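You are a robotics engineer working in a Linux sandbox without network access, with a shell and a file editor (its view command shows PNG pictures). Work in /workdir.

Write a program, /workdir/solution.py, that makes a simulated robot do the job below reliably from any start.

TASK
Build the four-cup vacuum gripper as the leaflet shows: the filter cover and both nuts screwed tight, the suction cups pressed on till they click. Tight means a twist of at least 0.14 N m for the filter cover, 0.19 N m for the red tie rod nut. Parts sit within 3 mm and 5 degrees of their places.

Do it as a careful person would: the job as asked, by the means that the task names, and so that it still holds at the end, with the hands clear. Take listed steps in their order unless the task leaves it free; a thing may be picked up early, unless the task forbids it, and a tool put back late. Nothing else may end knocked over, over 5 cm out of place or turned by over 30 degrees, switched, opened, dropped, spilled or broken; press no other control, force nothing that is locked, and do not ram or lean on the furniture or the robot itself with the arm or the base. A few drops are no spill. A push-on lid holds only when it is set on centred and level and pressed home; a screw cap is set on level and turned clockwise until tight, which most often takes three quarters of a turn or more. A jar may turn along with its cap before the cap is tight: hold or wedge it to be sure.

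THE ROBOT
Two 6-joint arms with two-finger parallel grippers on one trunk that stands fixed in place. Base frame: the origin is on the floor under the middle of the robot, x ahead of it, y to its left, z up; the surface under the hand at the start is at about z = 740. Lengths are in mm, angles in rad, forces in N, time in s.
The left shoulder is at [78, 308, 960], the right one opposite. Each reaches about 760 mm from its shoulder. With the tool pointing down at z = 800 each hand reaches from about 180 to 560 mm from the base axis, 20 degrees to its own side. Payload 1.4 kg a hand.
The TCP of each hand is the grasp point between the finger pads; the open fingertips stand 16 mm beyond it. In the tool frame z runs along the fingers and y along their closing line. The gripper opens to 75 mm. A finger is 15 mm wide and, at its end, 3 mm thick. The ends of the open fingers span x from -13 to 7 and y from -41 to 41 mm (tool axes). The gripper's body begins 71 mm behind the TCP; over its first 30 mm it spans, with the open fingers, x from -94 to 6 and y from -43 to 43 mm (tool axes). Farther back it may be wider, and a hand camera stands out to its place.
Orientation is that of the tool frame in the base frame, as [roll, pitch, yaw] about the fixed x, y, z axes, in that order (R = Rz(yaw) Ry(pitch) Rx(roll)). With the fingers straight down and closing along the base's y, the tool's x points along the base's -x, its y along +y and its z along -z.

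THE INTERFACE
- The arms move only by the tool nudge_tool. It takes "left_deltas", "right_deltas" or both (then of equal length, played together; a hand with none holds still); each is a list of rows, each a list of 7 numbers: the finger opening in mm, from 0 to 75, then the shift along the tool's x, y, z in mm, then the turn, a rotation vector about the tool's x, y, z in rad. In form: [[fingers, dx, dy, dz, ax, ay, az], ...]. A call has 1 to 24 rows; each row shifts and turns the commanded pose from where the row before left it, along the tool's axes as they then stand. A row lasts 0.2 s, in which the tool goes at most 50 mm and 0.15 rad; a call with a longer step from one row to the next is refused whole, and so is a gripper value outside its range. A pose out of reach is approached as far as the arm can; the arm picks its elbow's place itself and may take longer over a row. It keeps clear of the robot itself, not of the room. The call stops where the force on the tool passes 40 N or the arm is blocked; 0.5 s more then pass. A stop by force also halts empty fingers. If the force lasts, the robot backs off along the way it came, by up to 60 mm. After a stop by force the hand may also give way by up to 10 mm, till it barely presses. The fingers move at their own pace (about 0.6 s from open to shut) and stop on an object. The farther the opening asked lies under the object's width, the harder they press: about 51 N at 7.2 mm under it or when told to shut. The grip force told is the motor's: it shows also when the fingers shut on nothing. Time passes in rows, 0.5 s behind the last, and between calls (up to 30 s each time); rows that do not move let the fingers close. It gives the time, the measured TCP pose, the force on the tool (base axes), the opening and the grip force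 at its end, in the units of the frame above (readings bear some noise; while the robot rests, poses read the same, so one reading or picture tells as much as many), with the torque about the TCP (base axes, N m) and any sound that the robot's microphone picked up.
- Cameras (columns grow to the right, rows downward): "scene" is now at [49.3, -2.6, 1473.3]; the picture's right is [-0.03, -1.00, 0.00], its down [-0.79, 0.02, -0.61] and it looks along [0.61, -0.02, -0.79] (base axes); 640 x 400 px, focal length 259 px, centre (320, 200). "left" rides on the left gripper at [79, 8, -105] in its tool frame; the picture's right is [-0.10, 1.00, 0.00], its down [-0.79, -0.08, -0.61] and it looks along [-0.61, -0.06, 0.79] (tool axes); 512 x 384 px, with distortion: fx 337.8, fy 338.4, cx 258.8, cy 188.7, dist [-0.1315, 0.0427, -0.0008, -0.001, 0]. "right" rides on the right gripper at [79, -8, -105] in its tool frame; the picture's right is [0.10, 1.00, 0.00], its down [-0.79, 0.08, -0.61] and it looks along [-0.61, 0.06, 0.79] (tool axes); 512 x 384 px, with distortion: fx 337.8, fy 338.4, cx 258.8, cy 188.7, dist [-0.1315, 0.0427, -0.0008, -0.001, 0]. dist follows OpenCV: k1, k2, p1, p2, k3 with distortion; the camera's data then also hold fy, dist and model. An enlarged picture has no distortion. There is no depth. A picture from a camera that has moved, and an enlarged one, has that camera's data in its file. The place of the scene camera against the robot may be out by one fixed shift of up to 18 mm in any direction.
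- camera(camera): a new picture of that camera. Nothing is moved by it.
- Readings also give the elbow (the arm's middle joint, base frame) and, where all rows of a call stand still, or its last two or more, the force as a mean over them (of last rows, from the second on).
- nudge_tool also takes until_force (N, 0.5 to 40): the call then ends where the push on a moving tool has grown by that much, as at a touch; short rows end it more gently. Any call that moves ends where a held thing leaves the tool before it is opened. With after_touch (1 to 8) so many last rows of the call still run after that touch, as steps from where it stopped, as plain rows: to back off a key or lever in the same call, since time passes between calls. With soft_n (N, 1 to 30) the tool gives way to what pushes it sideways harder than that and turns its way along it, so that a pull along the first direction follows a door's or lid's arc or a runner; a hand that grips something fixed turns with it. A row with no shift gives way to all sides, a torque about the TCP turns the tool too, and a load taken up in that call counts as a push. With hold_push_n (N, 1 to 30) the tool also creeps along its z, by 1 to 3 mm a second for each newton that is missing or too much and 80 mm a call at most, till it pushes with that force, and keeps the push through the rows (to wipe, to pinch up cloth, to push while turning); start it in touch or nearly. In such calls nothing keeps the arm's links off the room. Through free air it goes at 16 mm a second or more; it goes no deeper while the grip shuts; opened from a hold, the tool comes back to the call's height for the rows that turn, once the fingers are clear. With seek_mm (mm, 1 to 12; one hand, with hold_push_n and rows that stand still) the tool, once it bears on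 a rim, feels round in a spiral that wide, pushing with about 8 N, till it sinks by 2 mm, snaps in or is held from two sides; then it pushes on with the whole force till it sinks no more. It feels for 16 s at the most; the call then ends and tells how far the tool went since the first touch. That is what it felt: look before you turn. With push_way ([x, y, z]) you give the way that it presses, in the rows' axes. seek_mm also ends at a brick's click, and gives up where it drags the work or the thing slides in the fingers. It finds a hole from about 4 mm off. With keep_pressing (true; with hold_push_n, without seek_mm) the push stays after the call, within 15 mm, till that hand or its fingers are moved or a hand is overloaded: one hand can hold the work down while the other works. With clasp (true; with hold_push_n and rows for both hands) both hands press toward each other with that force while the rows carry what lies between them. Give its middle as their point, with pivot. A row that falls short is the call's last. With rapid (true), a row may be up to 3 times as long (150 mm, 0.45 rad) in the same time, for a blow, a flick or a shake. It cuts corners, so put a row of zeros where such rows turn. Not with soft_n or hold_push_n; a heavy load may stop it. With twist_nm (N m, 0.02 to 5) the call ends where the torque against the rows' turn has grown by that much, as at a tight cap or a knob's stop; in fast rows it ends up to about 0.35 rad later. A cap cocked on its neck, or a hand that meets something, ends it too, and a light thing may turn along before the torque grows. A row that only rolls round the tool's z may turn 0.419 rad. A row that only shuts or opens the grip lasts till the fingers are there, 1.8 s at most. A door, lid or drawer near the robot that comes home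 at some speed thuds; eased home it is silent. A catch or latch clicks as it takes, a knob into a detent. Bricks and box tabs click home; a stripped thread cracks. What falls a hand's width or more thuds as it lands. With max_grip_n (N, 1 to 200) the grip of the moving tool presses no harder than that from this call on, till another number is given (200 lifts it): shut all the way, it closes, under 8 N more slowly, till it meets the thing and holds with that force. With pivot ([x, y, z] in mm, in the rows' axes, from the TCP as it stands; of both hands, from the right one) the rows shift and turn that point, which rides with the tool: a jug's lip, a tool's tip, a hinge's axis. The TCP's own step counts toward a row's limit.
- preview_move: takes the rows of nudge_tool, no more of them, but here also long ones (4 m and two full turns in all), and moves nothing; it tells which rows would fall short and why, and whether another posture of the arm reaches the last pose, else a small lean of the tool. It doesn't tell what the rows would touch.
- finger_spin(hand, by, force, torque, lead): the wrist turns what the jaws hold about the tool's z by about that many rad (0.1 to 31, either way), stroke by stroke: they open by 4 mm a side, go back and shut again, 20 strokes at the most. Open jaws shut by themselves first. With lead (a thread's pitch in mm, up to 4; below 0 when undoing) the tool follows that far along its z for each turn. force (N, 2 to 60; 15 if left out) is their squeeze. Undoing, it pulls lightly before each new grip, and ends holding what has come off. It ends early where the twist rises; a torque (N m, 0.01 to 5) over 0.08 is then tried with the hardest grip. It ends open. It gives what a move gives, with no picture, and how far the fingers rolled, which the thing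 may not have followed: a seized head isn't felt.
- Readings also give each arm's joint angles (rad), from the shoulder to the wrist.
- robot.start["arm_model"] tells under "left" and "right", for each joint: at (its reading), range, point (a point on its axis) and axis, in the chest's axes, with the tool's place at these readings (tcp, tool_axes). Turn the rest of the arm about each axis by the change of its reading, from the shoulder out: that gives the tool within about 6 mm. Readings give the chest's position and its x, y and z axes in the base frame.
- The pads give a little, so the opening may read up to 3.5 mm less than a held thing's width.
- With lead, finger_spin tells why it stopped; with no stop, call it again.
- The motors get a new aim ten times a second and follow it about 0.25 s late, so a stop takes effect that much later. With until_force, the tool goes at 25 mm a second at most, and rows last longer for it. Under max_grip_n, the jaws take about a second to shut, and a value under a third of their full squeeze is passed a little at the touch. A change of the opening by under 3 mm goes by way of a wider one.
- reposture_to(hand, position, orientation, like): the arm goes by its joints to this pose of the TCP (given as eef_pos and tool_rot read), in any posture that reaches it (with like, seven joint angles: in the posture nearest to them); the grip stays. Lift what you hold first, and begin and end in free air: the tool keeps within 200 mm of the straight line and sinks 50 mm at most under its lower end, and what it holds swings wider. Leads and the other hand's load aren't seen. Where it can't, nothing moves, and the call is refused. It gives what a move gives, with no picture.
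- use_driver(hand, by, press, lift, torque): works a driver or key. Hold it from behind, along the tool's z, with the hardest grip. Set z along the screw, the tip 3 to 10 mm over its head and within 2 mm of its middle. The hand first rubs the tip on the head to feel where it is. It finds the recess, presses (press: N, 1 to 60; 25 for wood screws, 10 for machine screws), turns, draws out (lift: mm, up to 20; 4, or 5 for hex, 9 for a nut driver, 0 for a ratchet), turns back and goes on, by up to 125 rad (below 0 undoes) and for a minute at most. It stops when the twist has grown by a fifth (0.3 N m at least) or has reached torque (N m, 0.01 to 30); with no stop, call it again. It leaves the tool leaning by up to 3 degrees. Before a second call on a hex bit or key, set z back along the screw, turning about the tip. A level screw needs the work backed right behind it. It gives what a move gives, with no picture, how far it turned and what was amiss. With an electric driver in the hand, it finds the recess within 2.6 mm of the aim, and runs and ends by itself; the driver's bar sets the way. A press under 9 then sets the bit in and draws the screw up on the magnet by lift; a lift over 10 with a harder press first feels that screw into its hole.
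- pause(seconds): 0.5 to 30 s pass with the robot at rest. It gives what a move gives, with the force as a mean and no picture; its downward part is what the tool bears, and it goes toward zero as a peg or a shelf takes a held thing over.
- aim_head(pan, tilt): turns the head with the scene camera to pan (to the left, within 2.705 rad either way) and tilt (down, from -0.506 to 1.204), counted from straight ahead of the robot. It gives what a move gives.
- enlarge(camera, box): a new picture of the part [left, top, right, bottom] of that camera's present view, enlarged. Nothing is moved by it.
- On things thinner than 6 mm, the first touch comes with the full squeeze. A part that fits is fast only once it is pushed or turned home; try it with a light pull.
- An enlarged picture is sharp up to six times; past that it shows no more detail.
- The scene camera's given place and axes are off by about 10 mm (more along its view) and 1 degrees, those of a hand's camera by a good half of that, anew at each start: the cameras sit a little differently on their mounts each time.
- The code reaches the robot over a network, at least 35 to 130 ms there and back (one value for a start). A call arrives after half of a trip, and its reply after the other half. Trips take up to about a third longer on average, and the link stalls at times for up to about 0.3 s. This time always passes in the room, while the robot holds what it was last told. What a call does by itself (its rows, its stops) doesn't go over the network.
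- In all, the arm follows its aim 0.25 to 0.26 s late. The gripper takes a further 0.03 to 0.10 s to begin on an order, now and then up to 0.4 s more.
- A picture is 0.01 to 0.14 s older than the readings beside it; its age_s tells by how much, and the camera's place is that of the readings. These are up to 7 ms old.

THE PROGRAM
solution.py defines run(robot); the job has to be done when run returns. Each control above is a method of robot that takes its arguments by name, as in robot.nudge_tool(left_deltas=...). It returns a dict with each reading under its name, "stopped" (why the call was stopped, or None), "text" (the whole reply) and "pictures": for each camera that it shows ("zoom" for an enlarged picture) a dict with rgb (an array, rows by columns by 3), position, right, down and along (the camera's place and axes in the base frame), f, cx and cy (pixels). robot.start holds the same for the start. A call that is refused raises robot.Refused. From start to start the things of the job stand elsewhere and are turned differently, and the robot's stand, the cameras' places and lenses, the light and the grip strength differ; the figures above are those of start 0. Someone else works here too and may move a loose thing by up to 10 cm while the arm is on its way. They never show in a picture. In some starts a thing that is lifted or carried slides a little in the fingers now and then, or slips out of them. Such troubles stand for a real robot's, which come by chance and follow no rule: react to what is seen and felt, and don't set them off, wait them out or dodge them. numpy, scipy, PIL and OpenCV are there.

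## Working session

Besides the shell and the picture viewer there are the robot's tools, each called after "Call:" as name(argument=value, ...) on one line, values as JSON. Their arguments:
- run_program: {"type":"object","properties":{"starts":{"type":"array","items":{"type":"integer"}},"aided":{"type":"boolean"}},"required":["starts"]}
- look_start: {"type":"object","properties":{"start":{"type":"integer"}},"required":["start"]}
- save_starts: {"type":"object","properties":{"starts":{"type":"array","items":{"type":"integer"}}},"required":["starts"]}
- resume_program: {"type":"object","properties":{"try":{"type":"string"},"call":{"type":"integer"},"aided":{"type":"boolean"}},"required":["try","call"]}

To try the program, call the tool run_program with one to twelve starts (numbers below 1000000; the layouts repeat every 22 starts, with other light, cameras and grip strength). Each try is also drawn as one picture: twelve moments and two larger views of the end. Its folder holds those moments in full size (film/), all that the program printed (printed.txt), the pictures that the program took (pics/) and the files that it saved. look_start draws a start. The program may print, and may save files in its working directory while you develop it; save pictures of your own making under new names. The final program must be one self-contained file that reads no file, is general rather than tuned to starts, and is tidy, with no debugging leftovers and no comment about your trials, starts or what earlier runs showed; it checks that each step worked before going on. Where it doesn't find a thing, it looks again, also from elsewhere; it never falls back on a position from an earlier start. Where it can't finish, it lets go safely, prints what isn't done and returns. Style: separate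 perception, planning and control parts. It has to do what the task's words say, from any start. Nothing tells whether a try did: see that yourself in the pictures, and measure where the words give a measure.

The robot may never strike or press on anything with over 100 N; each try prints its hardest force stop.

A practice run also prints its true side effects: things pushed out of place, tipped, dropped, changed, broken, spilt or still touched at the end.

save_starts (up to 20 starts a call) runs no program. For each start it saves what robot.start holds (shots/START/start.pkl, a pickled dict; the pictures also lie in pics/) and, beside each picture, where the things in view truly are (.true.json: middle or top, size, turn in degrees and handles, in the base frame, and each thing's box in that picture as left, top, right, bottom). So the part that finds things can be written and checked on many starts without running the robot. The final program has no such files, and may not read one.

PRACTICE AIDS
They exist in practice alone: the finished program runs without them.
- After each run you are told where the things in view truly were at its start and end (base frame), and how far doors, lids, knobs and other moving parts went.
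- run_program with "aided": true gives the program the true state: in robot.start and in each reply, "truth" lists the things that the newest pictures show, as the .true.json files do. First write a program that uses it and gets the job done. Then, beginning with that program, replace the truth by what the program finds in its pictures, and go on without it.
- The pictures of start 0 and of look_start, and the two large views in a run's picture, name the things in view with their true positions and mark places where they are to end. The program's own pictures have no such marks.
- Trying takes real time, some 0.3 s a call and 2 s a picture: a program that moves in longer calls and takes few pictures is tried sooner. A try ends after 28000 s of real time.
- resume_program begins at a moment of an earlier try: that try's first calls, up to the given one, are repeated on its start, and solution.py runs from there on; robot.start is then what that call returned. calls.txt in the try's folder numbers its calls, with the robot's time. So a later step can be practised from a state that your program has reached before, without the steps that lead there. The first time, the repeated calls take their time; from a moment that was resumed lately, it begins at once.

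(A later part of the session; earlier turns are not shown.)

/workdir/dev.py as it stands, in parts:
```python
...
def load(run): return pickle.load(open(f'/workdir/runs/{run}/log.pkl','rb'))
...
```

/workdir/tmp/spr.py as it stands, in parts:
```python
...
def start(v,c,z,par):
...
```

```bash
cd /workdir && cat src/a_base.py src/g_world.py; python3 - <<'E'
import pickle,glob
for k in range(22):
    try:
        d=pickle.load(open(f'shots/{k}/start.pkl','rb')); print(k,d.get('head pan, tilt'),d['left_eef_pos'],d['right_eef_pos'])
    except Exception as e: print(k,e)
E
```

```text
"""Builds the four-cup vacuum gripper of the leaflet with two arms and three cameras."""
import collections
import copy
import functools
import itertools
import math

import cv2
import numpy as np
from scipy.optimize import least_squares
from scipy.spatial import ConvexHull
from scipy.spatial.distance import cdist
from scipy.spatial.transform import Rotation

# ======================================================================================
# Geometry helpers
# ======================================================================================

UP = np.array([0.0, 0.0, 1.0])
RAD = math.pi / 180


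def vec(*values):
    return np.array(values, float)


def unit(v):
    return np.asarray(v, float) / max(np.linalg.norm(v), 1e-12)


def norm(v):
    return float(np.linalg.norm(v))


def wrap(angle):
    return (angle + math.pi) % (2 * math.pi) - math.pi


def rot(rotvec):
    return cv2.Rodrigues(np.asarray(rotvec, float).reshape(3, 1))[0]


def rotvec(matrix):
    return Rotation.from_matrix(matrix).as_rotvec()


def rot_z(angle):
    c, s = math.cos(angle), math.sin(angle)
    return np.array([[c, -s, 0], [s, c, 0], [0, 0, 1.0]])


def rot_y(angle):
    c, s = math.cos(angle), math.sin(angle)
    return np.array([[c, 0, s], [0, 1.0, 0], [-s, 0, c]])


def rot_x(angle):
    c, s = math.cos(angle), math.sin(angle)
    return np.array([[1.0, 0, 0], [0, c, -s], [0, s, c]])


def angle_between(a, b):
    return math.atan2(norm(np.cross(a, b)), float(np.dot(a, b)))


def turn_onto(a, b):
    """The smallest rotation that takes direction a to direction b."""
    axis = np.cross(a, b)
    if norm(axis) < 1e-9:
        axis = np.cross(a, vec(1, 0.01, 0.02))
    return rot(unit(axis) * angle_between(a, b))


def heading(angle):
    return vec(math.cos(angle), math.sin(angle), 0)


def azimuth(v):
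    return math.atan2(v[1], v[0])


class Pose:
    """A rigid transform: rotation matrix R and position p."""

    def __init__(self, R=None, p=None):
        self.R = np.eye(3) if R is None else np.array(R, float)
        self.p = np.zeros(3) if p is None else np.array(p, float)

    def __mul__(self, other):
        return Pose(self.R @ other.R, self.R @ other.p + self.p)

    def __call__(self, points):
        return np.asarray(points, float) @ self.R.T + self.p

    @property
    def axis(self):
        return self.R[:, 2]

    @property
    def yaw(self):
        return azimuth(self.R[:, 0])

    def inv(self):
        return Pose(self.R.T, -self.R.T @ self.p)

    def shifted(self, shift):
        return Pose(self.R, self.p + shift)

    def nudged(self, twist):
        """Shifted by twist[:3] and turned about its own origin by twist[3:], in the outer axes."""
        return Pose(rot(twist[3:]) @ self.R, self.p + twist[:3])

    def turned_about(self, R, point):
        return Pose(R @ self.R, R @ (self.p - point) + point)

    def twist_to(self, other):
        return np.r_[other.p - self.p, rotvec(other.R @ self.R.T)]


def tool_axes(direction, lean):
    """Tool orientation with a level closing line: the fingers point down, leaning by `lean`
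    toward the azimuth `direction`, and the camera sits on the side opposite to `direction`."""
    return rot_z(direction) @ rot_y(-lean) @ np.diag([-1.0, 1.0, -1.0])


# ======================================================================================
# Arm kinematics
# ======================================================================================

SIDE = {'left': 1.0, 'right': -1.0}
SHOULDER_X, SHOULDER_Y, SHOULDER_Z, SHOULDER_OUT = 60.0, 300.0, 960.0, 20.0
UPPER_ARM, FOREARM, WRIST_DROP = 264.0, (245.0, 60.0), 74.0
TOOL_OFFSET, TOOL_LENGTH = 44.0, 166.3
JOINT_LOW = vec(-1.3, -1.2, 0.33, -1.535, 0.2, -2.059)
JOINT_HIGH = vec(1.7, 2.0, 2.9, 1.535, 2.94, 2.059)
JOINT_STIFFNESS = vec(80, 80, 80, 10, 10, 10)


def shoulder(hand):
    return vec(SHOULDER_X, SIDE[hand] * SHOULDER_Y, SHOULDER_Z)


def arm_frames(hand, q):
    """The frames behind the six joints, and the tool pose last."""
    s = SIDE[hand]
    steps = [Pose(rot_z(-s * q[0]), shoulder(hand)),
             Pose(rot_y(q[1]), (SHOULDER_OUT, 0, 0)),
             Pose(rot_y(q[2] - math.pi / 2), (0, 0, UPPER_ARM)),
             Pose(rot_y(q[3] - math.pi / 2), (FOREARM[0], 0, FOREARM[1])),
             Pose(rot_x(s * (q[4] - math.pi / 2)), (0, 0, -WRIST_DROP)),
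             Pose(rot_z(s * q[5])),
             Pose(np.diag([-1.0, 1.0, -1.0]), (-TOOL_OFFSET, 0, -TOOL_LENGTH))]
    return list(itertools.accumulate(steps, lambda a, b: a * b))


def tool_pose(hand, q):
    return arm_frames(hand, q)[-1]


def tool_poses(hand, q):
    """As tool_pose, for a stack of joint readings: the rotations and the positions."""
    s = SIDE[hand]
    swing, upper, lower, pitch = -s * q[:, 0], q[:, 1], q[:, 1] + q[:, 2] - math.pi / 2, q[:, 1:4].sum(1) - math.pi
    wrist = Rotation.from_euler('ZYX', np.c_[swing, pitch, s * (q[:, 4] - math.pi / 2)])
    R = (wrist * Rotation.from_rotvec(s * q[:, 5:] * UP)).as_matrix() * (-1, 1, -1)
    out = SHOULDER_OUT + UPPER_ARM * np.sin(upper) + FOREARM[0] * np.cos(lower) + FOREARM[1] * np.sin(lower) - WRIST_DROP * np.sin(pitch)
    up = UPPER_ARM * np.cos(upper) - FOREARM[0] * np.sin(lower) + FOREARM[1] * np.cos(lower) - WRIST_DROP * np.cos(pitch)
    return R, shoulder(hand) + np.c_[out * np.cos(swing), out * np.sin(swing), up] + R @ (TOOL_OFFSET, 0, TOOL_LENGTH)


def joints_for(hand, R, p):
    """Elbow-up joint angles for one tool pose or a stack of them, whatever their limits; NaN where the arm is too short."""
    s = SIDE[hand]
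    wrist = R @ (-TOOL_OFFSET, 0, -TOOL_LENGTH) + p - shoulder(hand)
    swing = np.arctan2(wrist[..., 1], wrist[..., 0])
    cos, sin = np.cos(swing)[..., None], np.sin(swing)[..., None]
    ahead, aside = cos * R[..., 0, :] + sin * R[..., 1, :], cos * R[..., 1, :] - sin * R[..., 0, :]
    pitch = np.arctan2(-ahead[..., 2], -R[..., 2, 2])
    side_tilt, roll = np.arcsin(np.clip(aside[..., 2], -1, 1)), np.arctan2(-aside[..., 0], aside[..., 1])
    x = np.hypot(wrist[..., 0], wrist[..., 1]) - SHOULDER_OUT + WRIST_DROP * np.sin(pitch)
    z = wrist[..., 2] + WRIST_DROP * np.cos(pitch)
    span, forearm = np.hypot(x, z), math.hypot(*FOREARM)
    span = np.where((span > 100) & (span < UPPER_ARM + forearm), span, np.nan)
    upper = np.arctan2(x, z) - np.arccos((UPPER_ARM ** 2 + span ** 2 - forearm ** 2) / (2 * UPPER_ARM * span))
    lower = math.atan2(FOREARM[1], FOREARM[0]) - np.arctan2(z - UPPER_ARM * np.cos(upper), x - UPPER_ARM * np.sin(upper))
    return np.stack([-s * swing, upper, lower - upper + math.pi / 2, wrap(pitch - lower + math.pi / 2),
                     s * side_tilt + math.pi / 2, s * roll], axis=-1)


def joint_slack(q):
    """How far the joint that is nearest to a limit is from it; negative beyond the limits or out of reach."""
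    return np.nan_to_num(np.minimum(q - JOINT_LOW, JOINT_HIGH - q).min(-1), nan=-1.0)


def giving(hand, q, force):
    """How far the soft joints give way under a force at the TCP."""
    jacobian = np.array([tool_pose(hand, q + 1e-3 * step).p - tool_pose(hand, q).p for step in np.eye(6)])
    return jacobian @ force / JOINT_STIFFNESS


# ======================================================================================
# Perception: the state of the table
# ======================================================================================

ROUND_KINDS = (FILTER, COVER, SPACER, SPRING, PLUNGER, NUT, CUP)
WIDE_REACHES = (32, 24, 16, 12, 8, 6, 4, 3, 2, 2)
TABLE_POINTS = np.array([(x, y, TABLE_Z) for x in range(280, 700, 15) for y in range(-600, 700, 15)], float)


class Setback(Exception):
    """A step did not work out; it may be tried again."""


class Impasse(Exception):
    """A step has been tried often enough."""


class World:
    """What is known of the table: its top, the leaflet, the boards, the assembly and the loose parts."""

    def __init__(self):
        self.table, self.leaflet, self.scene_pose = None, None, None
        self.boards, self.loose, self.seen_close, self.filled, self.site = [], [], [], {}, None
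        self.assembly, self.carried, self.failed_grips = Thing(FLANGE, Pose(None, TABLE_Z * UP)), False, []

    def things(self, *without):
        standing = self.boards + [self.leaflet] + [self.assembly] * (not self.carried) + self.loose
        return [thing for thing in standing if thing not in without]

    def bodies(self, *without):
        return bodies_of(self.things(*without))

    def wanted(self, kind):
        return sum(slot.kind is kind and slot not in self.filled for slot in SLOTS)

    def fill(self, slot, height=0.0):
        """Enters a part as being in its place, so far over its seat."""
        self.filled[slot] = height
        self.assembly = self.assembly_without()

    def vacate(self, slot):
        self.filled.pop(slot, None)
        self.assembly = self.assembly_without()

    def assembly_without(self, *slots):
        shape = Shape().join(FLANGE.shape, (0, 0, 0))
        for slot, over in self.filled.items():
            if slot not in slots:
                shape.join(slot.kind.shape, slot.at + over * UP)
        return Thing(FLANGE, self.assembly.pose, shape)

    def seat(self, slot):
        return Thing(slot.kind, self.assembly.pose * Pose(None, slot.at))

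    def forget(self, thing):
        self.loose = [other for other in self.loose if other is not thing]

    def remove(self, thing):
        self.forget(thing)
        self.carried = thing is self.assembly

    def add(self, thing):
        if thing.kind is FLANGE:
            self.assembly, self.carried = thing.at(Pose(rot_z(thing.pose.yaw), (*thing.pose.p[:2], TABLE_Z))), False
            return self.assembly
        self.loose.append(thing)
        self.seen_close.append(thing)
        return thing

    def replace(self, old, new):
        self.remove(old)
        return self.add(new)

    def read(self, picture, pose):
        """Finds everything anew in a picture of the whole table. What a hand has seen from close by is kept,
        and so is what was known before and may only be hidden now."""
        view = View(picture, self.scene_pose or pose)
        view = View(picture, view.pose, table_balance(view, TABLE_POINTS))
        table = self.table or Table(view)
        evidence = Evidence(view, 4, [], table)
        leaflet = self.leaflet or best_match(evidence, Thing(LEAFLET, Pose()), [
            table.frame * Pose(rot_z(yaw * RAD), (450, 0, 0)) for yaw in range(-20, 21, 5)], 120)
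        boards = [find_large(evidence, Thing(kind, Pose(None, TABLE_Z * UP)), np.arange(-48, 49, 6) * RAD, 1)
                  for kind in BOARDS]
        if leaflet:
            evidence.paint(leaflet.body)
        assembly = find_large(evidence, self.assembly, self.assembly.pose.yaw + np.arange(-90, 90, 6) * RAD)
        if None in boards + [assembly, leaflet]:
            raise Setback('the flange, a board or the leaflet is not in view')
        if self.scene_pose is None:
            start = view.pose
            _, view.pose, (*boards, assembly) = max((level_camera(view, boards + [assembly], k) for k in range(4)), key=lambda t: t[0])
            foot = view.on_level(View(picture, start).project(leaflet.pose.p), TABLE_Z)
            self.leaflet = refined(view, leaflet.at(Pose(leaflet.pose.R, foot)))
            self.scene_pose, self.table, self.boards, self.assembly = view.pose, Table(view), boards, assembly
        else:
            self.boards, self.assembly = [refined(view, board) for board in boards], refined(view, assembly)
        former, self.carried = self.loose, False
        self.loose = [thing for thing in former if thing in self.seen_close]
        evidence = Evidence(view, 4, self.bodies(), self.table)
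        for kind in (CARRIER, KEEPER):
            bar = self.missing(kind) and find_large(evidence, Thing(kind, Pose(None, (TABLE_Z + 6) * UP)), np.arange(0, 180, 6) * RAD)
            if bar:
                self.loose.append(sight_bar(evidence, bar, self.bodies(), self.boards, 0.5).thing)
                evidence.paint(self.loose[-1].body)
        self.add_round_parts(view, 0.5)
        for thing in former:
            if self.missing(thing.kind) and all(norm(thing.middle - other.middle) > 15 for other in self.loose):
                self.loose.append(thing)
        return view

    def parts(self, kind):
        return [thing for thing in self.loose if thing.kind is kind]

    def missing(self, kind):
        return self.wanted(kind) - len(self.parts(kind))

    def add_round_parts(self, view, height_error):
        """Enters the likeliest of the parts in a view that are still missing."""
        kinds = [kind for kind in ROUND_KINDS if self.missing(kind)]
        evidence = Evidence(view, 2, self.bodies(), self.table)
        for sighting in find_round_parts(evidence, kinds, self.bodies(), self.boards, height_error):
            if self.missing(sighting.thing.kind):
                self.loose.append(sighting.thing)


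def sight_part(view, thing, world):
    """The sighting of a thing in a close view of the place where it should be; a round one may have tipped over."""
    others = world.bodies(thing)
    evidence = Evidence(view, 2 ** max(1, round(math.log2(view.scale(thing.middle) / 0.9))), others)
    guess = thing.at(evidence.match(*thing.body, 15)[2])
    if thing.kind in (CARRIER, KEEPER):
        return sight_bar(evidence, guess, others, world.boards, 1.5)
    guesses, sight = [guess], unit(guess.middle - view.pose.p)
    if sight[2] > -GRAZING:
        guesses = [guess.at(guess.pose.shifted(along * sight * (1, 1, 0))) for along in (0, -4, 4)]
    elif thing.kind.round:
        other = explain_blob(evidence, view.project(guess.middle), [thing.kind], others, world.boards, 1.0)
        guesses = [moved for each in guesses + ([other.thing] if other else []) for moved in grounded(view, each, world.boards)]
    return max((Sighting(guess, evidence, others, 1.0, (16, 8, 6, 4, 3, 2, 2)) for guess in guesses + [thing]), key=lambda s: s.worth)


def sight_assembly(view, assembly, others):
    """The fit of the assembly to a view; whatever is amiss with the model of the arm becomes part of its pose."""
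    near = fit_edges([view], [assembly.body], others, (12, 8, 6, 4, 3, 2, 2), pose_prior((3, 3, 0.8), (0.004, 0.004, 0.02)))
    far = fit_edges([view], [assembly.body], others, (32, 32, 24, 16, 12, 8, 6, 4, 3, 2, 2), pose_prior((8, 8, 0.8), (0.004, 0.004, 0.1)))
    return far if far.support > near.support + 0.03 else near


def sight_load(view, held, tool, others):
    """The pose of a part that is pinched between the fingers, and the share of its edges that agree. Rings are easily taken
    for one another, so it is sought from several guesses, and from ever wilder ones while it is not seen clearly.
    A spring shows too little of its height and tilt."""
    shift, turn = ((0.8, 0.3, 0.1), vec(0.002, 0.003, 0.002)) if held.kind is SPRING else ((0.8, 0.4, 0.8), vec(0.03, 0.04, 0.01))
    pad, prior = tool(PAD), pose_prior(shift, turn, tool.R)

    def fitted(pose, reaches, prior):
        fit = fit_edges([view], [(held.shape, pose)], others, reaches, prior, pad)
        return fit.motion * pose, fit.support

    def guess(depth=0.0, cant=0.0, tilt=0.0):
        return held.pose.turned_about(rot(tool.R @ (cant, tilt, 0) * RAD), pad).shifted(depth * unit(pad - view.pose.p))

    def better(known, rival):
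        return rival if rival[1] > known[1] + 0.05 + 0.1 * (angle_between(rival[0].axis, held.pose.axis) > 6 * RAD) else known

    tries = [fitted(held.pose.shifted(x * tool.R[:, 0]), (8, 6, 4, 3), pose_prior(shift, turn / 4, tool.R))
             for x in (0, -1.2, 1.2, -2.4, 2.4, -3.6, 3.6)]
    pose = max(tries, key=lambda t: t[1] - 0.005 * norm(t[0].p - held.pose.p))[0]
    best = better(fitted(pose, (4, 3, 2, 2), prior), fitted(held.pose, WIDE_REACHES, 0.2 * prior))
    if best[1] < held.kind.clearness + 0.08 and held.kind is not SPRING:
        guesses = [guess(depth, cant) for depth in range(-12, 13, 6) for cant in (-7, 0, 7)] + [guess(cant=cant) for cant in (-14, 14)]
        guesses += [guess(depth, 0, tilt) for depth in (-6, 6) for tilt in (-12, 12)] + [guess(tilt=tilt) for tilt in range(-28, 29, 8)]
        pose = max((fitted(pose, WIDE_REACHES[:-2], 0.05 * prior) for pose in guesses), key=lambda t: t[1])[0]
        best = better(best, fitted(pose, (8, 6, 4, 3, 2, 2), 0.2 * prior))
    return best


def sight_height(view, world, frame, slot):
    """How far over its seat a part is seen in the assembly, and the share of its edges that agree with that."""
    seat, prior, tries = frame * Pose(None, slot.at), pose_prior((0.4, 0.4, 1.5), (0.01, 0.01, 0.01)), []
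    cases = [(world.assembly_without(slot), np.arange(0, min(slot.depth, 20) + 3, 2.5))]
    if slot.spring:
        cases.append((world.assembly_without(slot, slot.spring), [-slot.rim]))
    for rest, heights in cases:
        for pose in [seat.shifted(height * UP) for height in heights]:
            fit = fit_edges([view], [(slot.kind.shape, pose)], [(rest.shape, frame)], (6, 4, 3, 2), prior)
            tries.append(((fit.motion * pose).p[2] - seat.p[2], fit.support))
    return max(tries, key=lambda t: t[1])
0 [-0.026, 0.909] [288.0, 424.9, 984.6] [367.2, -259.2, 961.9]
1 [0.012, 1.007] [320.7, 90.8, 962.4] [342.4, -196.0, 961.8]
2 [0.063, 1.035] [255.6, 95.0, 1015.8] [255.7, -470.4, 959.9]
3 [-0.012, 1.023] [290.0, 421.7, 1006.1] [286.1, -169.1, 1007.7]
4 [-0.012, 0.979] [307.1, 380.0, 960.3] [297.6, -258.1, 1029.9]
5 [0.003, 1.077] [268.3, 51.1, 1008.2] [315.5, -237.3, 1008.1]
6 [0.187, 1.079] [286.3, 169.9, 1008.2] [310.2, -126.2, 1008.4]
7 [0.052, 1.018] [307.1, 129.0, 962.3] [301.8, -140.6, 962.0]
8 [0.159, 1.059] [272.9, 451.0, 1007.5] [302.8, -141.3, 1008.0]
9 [-0.023, 0.998] [302.2, 139.9, 962.6] [253.8, -471.3, 960.8]
10 [0.154, 1.065] [290.6, 163.6, 990.1] [307.7, -127.3, 961.9]
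11 [-0.017, 0.853] [259.5, 79.9, 1017.5] [251.7, -474.9, 1007.0]
12 [0.278, 0.915] [230.4, 499.4, 961.4] [287.0, -424.1, 958.9]
13 [0.222, 0.948] [264.9, 66.3, 1008.2] [223.3, -500.4, 1006.4]
14 [0.147, 1.056] [299.3, 402.1, 961.2] [283.5, -275.1, 1005.4]
15 [0.133, 0.99] [349.6, 185.4, 962.5] [264.2, -462.7, 998.9]
16 [-0.031, 1.045] [347.9, 186.0, 962.3] [259.4, -463.5, 960.0]
17 [-0.007, 1.077] [271.8, 25.7, 962.6] [347.3, -258.8, 962.4]
18 [0.122, 0.995] [270.6, 39.0, 962.7] [314.3, -237.9, 1020.2]
19 [0.141, 1.052] [248.6, 477.7, 994.4] [311.2, -122.7, 962.6]
20 [Errno 2] No such file or directory: 'shots/20/start.pkl'
21 [Errno 2] No such file or directory: 'shots/21/start.pkl'
```

```bash
cd /workdir && cat src/e_find.py
```

```text
# ======================================================================================
# Perception: finding things by their colours and outlines
# ======================================================================================

# Colours are log(red / green) and log(blue / green), counted from the colour of the table.
GROUND_COLOUR = {NOTHING: (0, 0), GREEN: (-0.085, -0.085), BEIGE: (0.125, -0.07)}
GREY_COLOUR = vec(0.075, 0.085)
HUES = {BRASS: (0.28, -0.96), RED: (1, 0.03), TEAL: (-1, 0.08), BLUE: (-0.7, 0.7)}
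GREYS = (METAL, MIRROR, WIRE, WHITE)
EDGE_WORTH = 3.0
BORDER = 50
UPRIGHT_BONUS = 1.15
GRAZING = 0.35


def ramp(value, low, high):
    return np.clip((value - low) / (high - low), 0, 1)


def pixel_grid(low, high):
    return np.stack(np.meshgrid(np.arange(low[0], high[0]), np.arange(low[1], high[1])), axis=-1).astype(float)


def window(image, low, high):
    """A rectangle cut from an image, filled with zeros where it lies outside."""
    cut = np.zeros((high[1] - low[1], high[0] - low[0]), np.float32)
    (u0, v0), (u1, v1) = np.maximum(low, 0), np.minimum(high, image.shape[::-1])
    if u1 > u0 and v1 > v0:
        cut[v0 - low[1]:v1 - low[1], u0 - low[0]:u1 - low[0]] = image[v0:v1, u0:u1]
    return cut


def chroma(rgb):
    level = np.log(rgb + 6)
    return level[..., ::2] - level[..., 1:2]


def silhouette(view, bodies):
    """The materials that some bodies show in a view, and the first and last pixel of their box."""
    corners = view.project(np.concatenate([pose(shape.box_corners) for shape, pose in bodies]))
    low = np.clip(np.floor(corners.min(0)) - 1, -BORDER, view.size + BORDER - 2).astype(int)
    high = np.clip(np.ceil(corners.max(0)) + 2, low + 2, view.size + BORDER).astype(int)
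    rays = view.rays(pixel_grid(low, high))
    return cast_all(bodies, view.pose.p, rays.reshape(-1, 3))[1].reshape(rays.shape[:2]), low, high


class Evidence:
    """For each material, how much each pixel of a view speaks for a yet unknown thing made of it.
    It is reckoned on a picture with so many times fewer pixels each way as `factor` says."""

    def __init__(self, view, factor, known=(), table=None):
        self.fine, self.view, self.maps = view, view.reduced(factor), {}
        self.known = np.zeros(self.view.rgb.shape[:2], int)
        self.open = self.view.rgb.max(-1) > 0
        if table:
            self.open &= table.holds(self.view.on_level(pixel_grid((0, 0), self.view.size.astype(int)), TABLE_Z), 1)
        for body in known:
            self.paint(body)
        self.hidden = np.zeros(self.open.shape, bool)
        for body in self.view.occluders():
            self.hidden |= self.shown(body) > 0
        self.open &= ~self.hidden
        ground = np.zeros(self.known.shape + (2,), np.float32)
        for material, colour in GROUND_COLOUR.items():
            ground[self.known == material] = colour
        colour, bright = chroma(self.view.rgb), np.log(self.view.rgb[..., 1] + 6)
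        bare = self.open & ~self.view.glare & (self.known <= BEIGE) & (np.linalg.norm(colour - ground, axis=-1) < 0.05)
        if bare.sum() > 200:
            colour -= np.median((colour - ground)[bare], axis=0)
        self.bright = bright - (np.median(bright[bare]) if bare.sum() > 200 else np.percentile(bright, 75))
        self.likeness = self.likenesses(colour, ground, self.roughness(factor))
        self.edges = self.edge_field(colour) * ~self.hidden[..., None]

    def roughness(self, factor):
        """How much a surface is striped at the scale of a spring's coils."""
        grey = np.log(self.fine.reduced(max(1, factor // 2)).rgb[..., 1] + 6)
        ripple = np.clip(600 * np.abs(grey - cv2.GaussianBlur(grey, (0, 0), 1.3)), 0, 255).astype(np.uint8)
        ripple = cv2.resize(cv2.medianBlur(ripple, 11), self.known.shape[::-1], interpolation=cv2.INTER_AREA)
        return ramp(ripple / 600, 0.04, 0.11)

    def likenesses(self, colour, ground, rough):
        strength = np.linalg.norm(colour, axis=-1) + 1e-6
        like = {m: ramp(strength, 0.2, 0.45) * ramp(colour @ hue / strength, 0.8, 0.92) for m, hue in HUES.items()}
        toward, pale = GREY_COLOUR - ground, strength < 0.25
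        grey = ((colour - ground) * toward).sum(-1) / (toward ** 2).sum(-1) * pale * ramp(colour[..., 1], -0.07, -0.03)
        grey = np.where(self.view.glare, 0.4, grey)
        like[BLACK] = ramp(-self.bright, 0.7, 1.1) * (strength < 0.3)
        like[METAL] = like[WHITE] = like[PAPER] = ramp(grey, 0.15, 0.55) * (1 - like[BLACK]) * (1 - 0.6 * rough)
        like[MIRROR] = ramp(grey, 0.12, 0.45) * ~self.view.glare
        like[WIRE] = pale * np.maximum(rough * ramp(cv2.blur(grey, (3, 3)), -0.15, 0.15), 0.25 * like[MIRROR])
        for material in (GREEN, BEIGE):
            like[material] = ramp(np.linalg.norm(colour - GROUND_COLOUR[material], axis=-1), 0.07, 0.04)
        like[BEIGE] = np.maximum(like[BEIGE], 0.5 * self.view.glare)
        return like

    def edge_field(self, colour):
        """Edge strength times the cosine and the sine of twice the direction across the edge."""
        layers = np.dstack([self.bright, 1.5 * np.clip(colour, -0.3, 0.3)]).astype(np.float32)
        gx, gy = cv2.Sobel(layers, -1, 1, 0) / 4, cv2.Sobel(layers, -1, 0, 1) / 4
        field = np.dstack([(gx * gx - gy * gy).sum(-1), 2 * (gx * gy).sum(-1)])
        return field / (np.linalg.norm(field, axis=-1, keepdims=True) + 0.12 ** 2)

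    def shown(self, body):
        material, low, _ = silhouette(self.view, [body])
        return window(material, -low, self.view.size.astype(int) - low).astype(int)

    def paint(self, body):
        """Enters a body as known."""
        material = self.shown(body)
        self.known = np.where((material > BEIGE) | (self.known == NOTHING), material, self.known)
        self.open &= material != PAPER
        self.maps = {}

    def near(self, materials):
        return cv2.dilate(np.isin(self.known, materials).astype(np.uint8), np.ones((3, 3))) > 0

    def of(self, material):
        if material not in self.maps:
            taken = self.near(range(METAL, PAPER + 1))
            if material in ('cos', 'sin'):
                worth = self.edges[..., int(material == 'sin')] * np.where(taken, 0.3, 1.0)
            else:
                like = self.likeness[material] * ~self.near(GREYS + (HOLE, BLACK) if material in GREYS else [material])
                doubt = {MIRROR: 0.05, WHITE: 0.6, PAPER: 0.3}.get(material, 1.0)
                worth = (like - (1 - like) * np.where(taken, 0.15, 1.0) * doubt) * self.open
            self.maps[material] = worth.astype(np.float32)
        return self.maps[material]

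    def blobs(self, materials, least):
        """The middle pixels of the patches of `least` mm2 or more that nothing known explains, largest first."""
        mask = np.any([self.of(material) > 0.2 for material in materials], axis=0).astype(np.uint8)
        _, _, stats, middles = cv2.connectedComponentsWithStats(cv2.morphologyEx(mask, cv2.MORPH_CLOSE, np.ones((3, 3))))
        found = [(stat[cv2.CC_STAT_AREA] / self.view.scale(self.view.on_level(middle, TABLE_Z + 20)) ** 2, tuple(middle))
                 for stat, middle in zip(stats[1:], middles[1:]) if stat[cv2.CC_STAT_AREA] > 3]
        return [vec(*middle) for area, middle in sorted(found, reverse=True) if area > least]

    def peaks(self, materials):
        """The pixels around which most speaks for a small thing that nothing known explains, best first."""
        like = cv2.GaussianBlur(np.max([self.of(material) for material in materials], axis=0).clip(0), (0, 0), 4)
        v, u = np.nonzero((like == cv2.dilate(like, np.ones((15, 15)))) & (like > 0.12))
        return [vec(u[k], v[k]) for k in np.argsort(-like[v, u])]

    def slide(self, bodies, steps, scale, others=()):
        """Slides the image of some bodies by up to so many pixels: the best worth (mm2), its share of
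        the greatest possible worth, and the shift that has it."""
        material, low, high = silhouette(self.view, bodies)
        layers = {m: (material == m).astype(np.float32) for m in np.unique(material) if m not in (NOTHING, HOLE)}
        outline = Outline(self.view, bodies, others, 1.5, 2 - BORDER)
        if not layers or not len(outline):
            return 0.0, 0.0, np.zeros(2)
        shown = window(~self.hidden, low, high)
        greatest = sum((layer * shown).sum() for layer in layers.values()) + len(outline) * 1.5 * EDGE_WORTH * scale
        u, v = np.clip(np.round(outline.pixels).astype(int) - low, 0, high - low - 1).T
        nx, ny = outline.normals.T
        for name, value in (('cos', nx * nx - ny * ny), ('sin', 2 * nx * ny)):
            layers[name] = np.zeros(material.shape, np.float32)
            np.add.at(layers[name], (v, u), value * 1.5 * EDGE_WORTH * scale)
        worth = sum(cv2.matchTemplate(window(self.of(m), low - steps, high + steps), layer, cv2.TM_CCORR)
                    for m, layer in layers.items())
        _, best, _, where = cv2.minMaxLoc(worth)
        return best / scale ** 2, best / greatest, vec(*where) - steps

    def match(self, shape, pose, reach):
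        """As slide, for one body that moves on its level by up to `reach` mm; gives its pose last. Seen
        from nearly that level, it moves only sideways."""
        view, middle = self.view, pose(shape.middle)
        worth, share, shift = self.slide([(shape, pose)], math.ceil(reach * view.scale(middle)), view.scale(middle))
        pixel, sight = view.project(middle) + shift, middle - view.pose.p
        if unit(sight)[2] > -GRAZING:
            return worth, share, pose.shifted((norm(sight) * view.rays(pixel) - sight) * (1, 1, 0))
        return worth, share, centred_on(view, pixel, shape, pose)


class Thing:
    """A thing of some kind at a pose in the base frame."""

    def __init__(self, kind, pose, shape=None):
        self.kind, self.pose, self.shape = kind, pose, shape or kind.shape

    def at(self, pose):
        return Thing(self.kind, pose, self.shape)

    @property
    def body(self):
        return self.shape, self.pose

    @property
    def middle(self):
        return self.pose(self.shape.middle)

    @property
    def lying(self):
        return abs(self.pose.axis[2]) < 0.7

    @property
    def inverted(self):
        return self.pose.axis[2] <= -0.7


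def bodies_of(things):
    return [thing.body for thing in things]


def resting_prior(thing, height_error):
    """How far a thing that rests on something may be from a first guess of its pose. The coils of a spring tell no height."""
    if thing.kind is SPRING:
        height_error = 0.15
    if not thing.kind.round:
        return pose_prior((8, 8, height_error), (0.01 * height_error, 0.006 * height_error, 0.1), rot_z(thing.pose.yaw))
    if thing.lying:
        return pose_prior((5, 5, height_error + 0.5), (0.02, 0.08, 0.25), rot_z(azimuth(thing.pose.axis)))
    return pose_prior((5, 5, height_error), (0.01, 0.01, 0.1))


def ground_level(spots, boards, margin=0.0):
    on_board = [np.all(np.abs(board.pose.inv()(spots)[..., :2]) < BOARD_SIZE / 2 - margin, axis=-1) for board in boards]
    return TABLE_Z + BOARD_TOP * np.any(on_board, axis=0)


def box_surface(low, high, spacing):
    axes = [np.linspace(a, b, math.ceil((b - a) / spacing) + 1) for a, b in zip(low, high)]
    points = np.array(list(itertools.product(*axes)))
    return points[np.any((points == low) | (points == high), axis=1)]


@functools.lru_cache(maxsize=None)
def footprint(kind):
    """Points under a thing that stands upright, in its own frame."""
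    low, high = kind.shape.box_corners[[0, -1]]
    points = box_surface(low, (*high[:2], low[2]), 4)
    return points[np.isfinite(kind.shape.cast(1e4 * UP, (points * 0.98 - 1e4 * UP) / 1e4)[0])]


def laid_down(bar, boards, margin):
    """A bar as it comes to rest at its place: on a board, on the table, or slanting from one to the other."""
    flat = Pose(rot_z(bar.pose.yaw), bar.pose.p)
    ground = flat(footprint(bar.kind))
    ground[:, 2] = ground_level(ground, boards, margin)
    planes = ConvexHull(np.r_[ground, [flat.p - 100 * UP]]).equations
    planes = planes[planes[:, 2] > 0.95]
    rises = -(planes[:, :3] @ flat.p + planes[:, 3]) / planes[:, 2]
    return bar.at(Pose(turn_onto(UP, planes[rises.argmin(), :3]) @ flat.R, flat.p + rises.min() * UP))


def resting_poses(kind, spot):
    poses = [kind.upright(spot)] + ([] if kind.reversible else [kind.inverted(spot)])
    return poses + [kind.lying(spot, k * math.pi / 8) for k in range(8 if kind.reversible else 16)]


def centred_on(view, pixel, shape, pose):
    middle = pose(shape.middle)
    return pose.shifted(view.on_level(pixel, middle[2]) - middle)


class Sighting:
    """A guess at a thing after it has been fitted to a view, and how well it explains that view."""

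    def __init__(self, thing, evidence, others, height_error, reaches=(4, 3, 2, 2)):
        view = evidence.fine
        self.fit = fit_edges([view], [thing.body], others, reaches, resting_prior(thing, height_error))
        self.thing = thing.at(self.fit.motion * thing.pose)
        worth, self.share, _ = evidence.match(*self.thing.body, 0)
        length = self.fit.count * OUTLINE_STEP / view.scale(thing.middle)
        self.worth = worth + 2 * EDGE_WORTH * length * (self.fit.support - 0.45)
        self.worth *= 1.0 if self.thing.lying or self.thing.inverted else UPRIGHT_BONUS


def grounded(view, thing, boards):
    """A round part moved along the line of sight onto the table or a board; onto both where the edge of that is near."""
    pixel, foot = view.project(thing.middle), thing.pose(thing.shape.extremes)[:, 2].min()
    level = min(GROUNDS, key=lambda ground: abs(ground - foot))
    for ground in GROUNDS:
        moved = thing.at(centred_on(view, pixel, thing.shape, thing.pose.shifted((ground - level) * UP)))
        if ground in [ground_level(moved.middle, boards, margin) for margin in (-8, 8)]:
            yield moved


def explain_blob(evidence, pixel, kinds, known, boards, height_error):
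    """The best sighting of a round part, of any of the kinds and in any resting pose, near a pixel."""
    level = ground_level(evidence.view.on_level(pixel, TABLE_Z + 20), boards)
    sightings = []
    for kind in kinds:
        tries = [evidence.match(kind.shape, centred_on(evidence.view, pixel, kind.shape, pose), 22)
                 for pose in resting_poses(kind, level * UP)]
        tries = sorted(tries[:2], key=lambda t: -t[0]) + sorted(tries[2:], key=lambda t: -t[0])[:2]
        sightings += [Sighting(thing, evidence, known, height_error) for worth, _, pose in tries if worth >= 0.6 * max(t[0] for t in tries)
                      for thing in grounded(evidence.view, Thing(kind, pose), boards)]
    return max(sightings, key=lambda s: s.worth, default=None)


def find_round_parts(evidence, kinds, known, boards, height_error):
    """Explains the coloured and the grey patches of a view one by one; the sightings, best first."""
    found, known = [], list(known)
    for materials in ((TEAL,), (RED,), (BRASS,), GREYS):
        suspects = [kind for kind in kinds if kind.material in materials]
        tried = []
        while suspects and len(tried) < 24:
            fresh = [pixel for pixel in evidence.blobs(materials, 50) + evidence.peaks(materials) if all(norm(pixel - t) > 4 for t in tried)]
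            if not fresh:
                break
            tried.append(fresh[0])
            best = explain_blob(evidence, fresh[0], suspects, known, boards, height_error)
            if best and best.share > 0.22 and best.worth > 300:
                found.append(best)
                known.append(best.thing.body)
                evidence.paint(best.thing.body)
    return sorted(found, key=lambda s: -s.worth)


def best_match(evidence, thing, guesses, reach):
    """The best matching pose of a large thing within so many mm of any of the guesses, or None."""
    pose = max([(0.0, 0.0, None)] + [evidence.match(thing.shape, guess, reach) for guess in guesses], key=lambda t: t[0])[2]
    if pose is None:
        return None
    tries = [evidence.match(thing.shape, Pose(rot_z(turn * RAD) @ pose.R, pose.p), 12) for turn in (-3, -1.5, 0, 1.5, 3)]
    return thing.at(max(tries, key=lambda t: t[0])[2])


def find_large(evidence, thing, yaws, seeds=2):
    """A board, a bar or the flange, sought at the largest patches of its material and where it was last."""
    guesses = [centred_on(evidence.view, pixel, thing.shape, Pose(rot_z(yaw), thing.pose.p))
               for pixel in evidence.blobs([thing.kind.material], 300)[:seeds] for yaw in yaws]
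    return best_match(evidence, thing, guesses + [thing.pose] * bool(thing.pose.p[0]), 70)


def sight_bar(evidence, guess, others, boards, height_error):
    """The sighting of a bar from a rough guess at its pose. One at the very edge of a board may lie on it or beside it."""
    bar = Sighting(guess, evidence, others, 6, (16, 12, 8, 6, 4, 3)).thing
    for _ in range(2):
        seen = evidence.view.project(bar.middle)
        guesses = [bar.at(centred_on(evidence.view, seen, *laid_down(bar, boards, margin).body)) for margin in (5.0, 0.0)]
        sighting = max((Sighting(guess, evidence, others, height_error) for guess in guesses),
                       key=lambda s: s.fit.support - 0.3 * angle_between(s.thing.pose.axis, UP))
        bar = sighting.thing
    return sighting


def refined(view, thing, others=()):
    """A large thing that stands flat on the table, fitted to a view."""
    prior = pose_prior((20, 20, 0.1), (1e-3, 1e-3, 0.1))
    return thing.at(fit_edges([view], [thing.body], others, (12, 8, 6, 4, 3, 2, 2), prior, thing.pose.p).motion * thing.pose)


def level_camera(view, things, doubted):
    """Lifts and tilts the camera of a view, and shifts some things that lie flat on the table, till their edges agree: the
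    share of those that do, the camera's pose and the things. The edges of the doubted one steer the camera only at last."""
    view, things, pivot = copy.copy(view), list(things), np.mean([thing.pose.p for thing in things], axis=0)
    prior = np.diag(np.r_[40, 0.05, 0.05, [40, 40, 0.2] * len(things)] ** -2)
    so_far = np.zeros(len(prior))
    for reach in (16, 16, 12, 12, 8, 8, 6, 6, 4, 3, 2, 2):
        outline = Outline(view, bodies_of(things))
        owner = outline.owner[:, None]
        jacobian = np.hstack([-edge_jacobian(view, outline, pivot)[:, 2:5] * ((owner != doubted) | (reach < 4))] + [
            edge_jacobian(view, outline, thing.pose.p)[:, (0, 1, 5)] * (owner == k) for k, thing in enumerate(things)])
        step, _, support = solve_edges([(jacobian, *find_edges(view, outline, reach))], reach, prior, so_far)
        so_far += step
        view.pose = view.pose.turned_about(rot((step[1], step[2], 0)), pivot).shifted(step[0] * UP)
        things = [thing.at(thing.pose.nudged(vec(x, y, 0, 0, 0, turn))) for thing, (x, y, turn) in zip(things, step[3:].reshape(-1, 3))]
    return support, view.pose, things


def straight_border(points):
    """Slope and offset of the line x = slope * y + offset that most of the (x, y) points lie on."""
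    ends = points[np.linspace(0, len(points) - 1, 14).astype(int)]
    lines = [np.polyfit((a[1], b[1]), (a[0], b[0]), 1) for a, b in itertools.combinations(ends, 2) if abs(a[1] - b[1]) > 40]
    close = max((np.abs(np.polyval(line, points[:, 1]) - points[:, 0]) < 4 for line in lines), key=np.sum)
    return np.polyfit(points[close, 1], points[close, 0], 1)


class Table:
    """The table top: a frame in the middle of its front edge with x pointing across it, and its half length."""

    DEPTH = 560.0

    def __init__(self, view):
        x, y = np.meshgrid(np.arange(150.0, 900, 2), np.arange(-900.0, 900, 2), indexing='ij')
        ground = np.dstack([x, y, np.full(x.shape, TABLE_Z)])
        pixels = view.project(ground)
        rgb = view.sample(cv2.GaussianBlur(view.rgb, (0, 0), 1.5), pixels)
        seen = view.holds(pixels, 4) & (rgb[..., 1] > 0)
        lit = rgb[..., 1] > 0.45 * np.median(rgb[seen][:, 1])
        colour = chroma(rgb)
        top = seen & lit & ((colour.sum(-1) < 0.07) & (np.abs(colour).max(-1) < 0.16))
        _, labels, stats, _ = cv2.connectedComponentsWithStats(
            cv2.morphologyEx(top.astype(np.uint8), cv2.MORPH_OPEN, np.ones((5, 5))))
        top = labels == 1 + stats[1:, cv2.CC_STAT_AREA].argmax()
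        columns = np.flatnonzero(top.any(0) & (np.abs(y[0]) < 520))
        slope, offset = straight_border(ground[top.argmax(0)[columns], columns][:, :2])
        frame = Pose(rot_z(-math.atan(slope)), (offset, 0, TABLE_Z))
        right, left = np.percentile(frame.inv()(ground[top])[:, 1], (0.15, 99.85))
        self.frame, self.half = frame * Pose(None, (0, (left + right) / 2, 0)), (left - right) / 2

    def holds(self, points, margin=0.0):
        local = self.frame.inv()(points)
        return (local[..., 0] > margin) & (local[..., 0] < self.DEPTH) & (np.abs(local[..., 1]) < self.half - margin)
```

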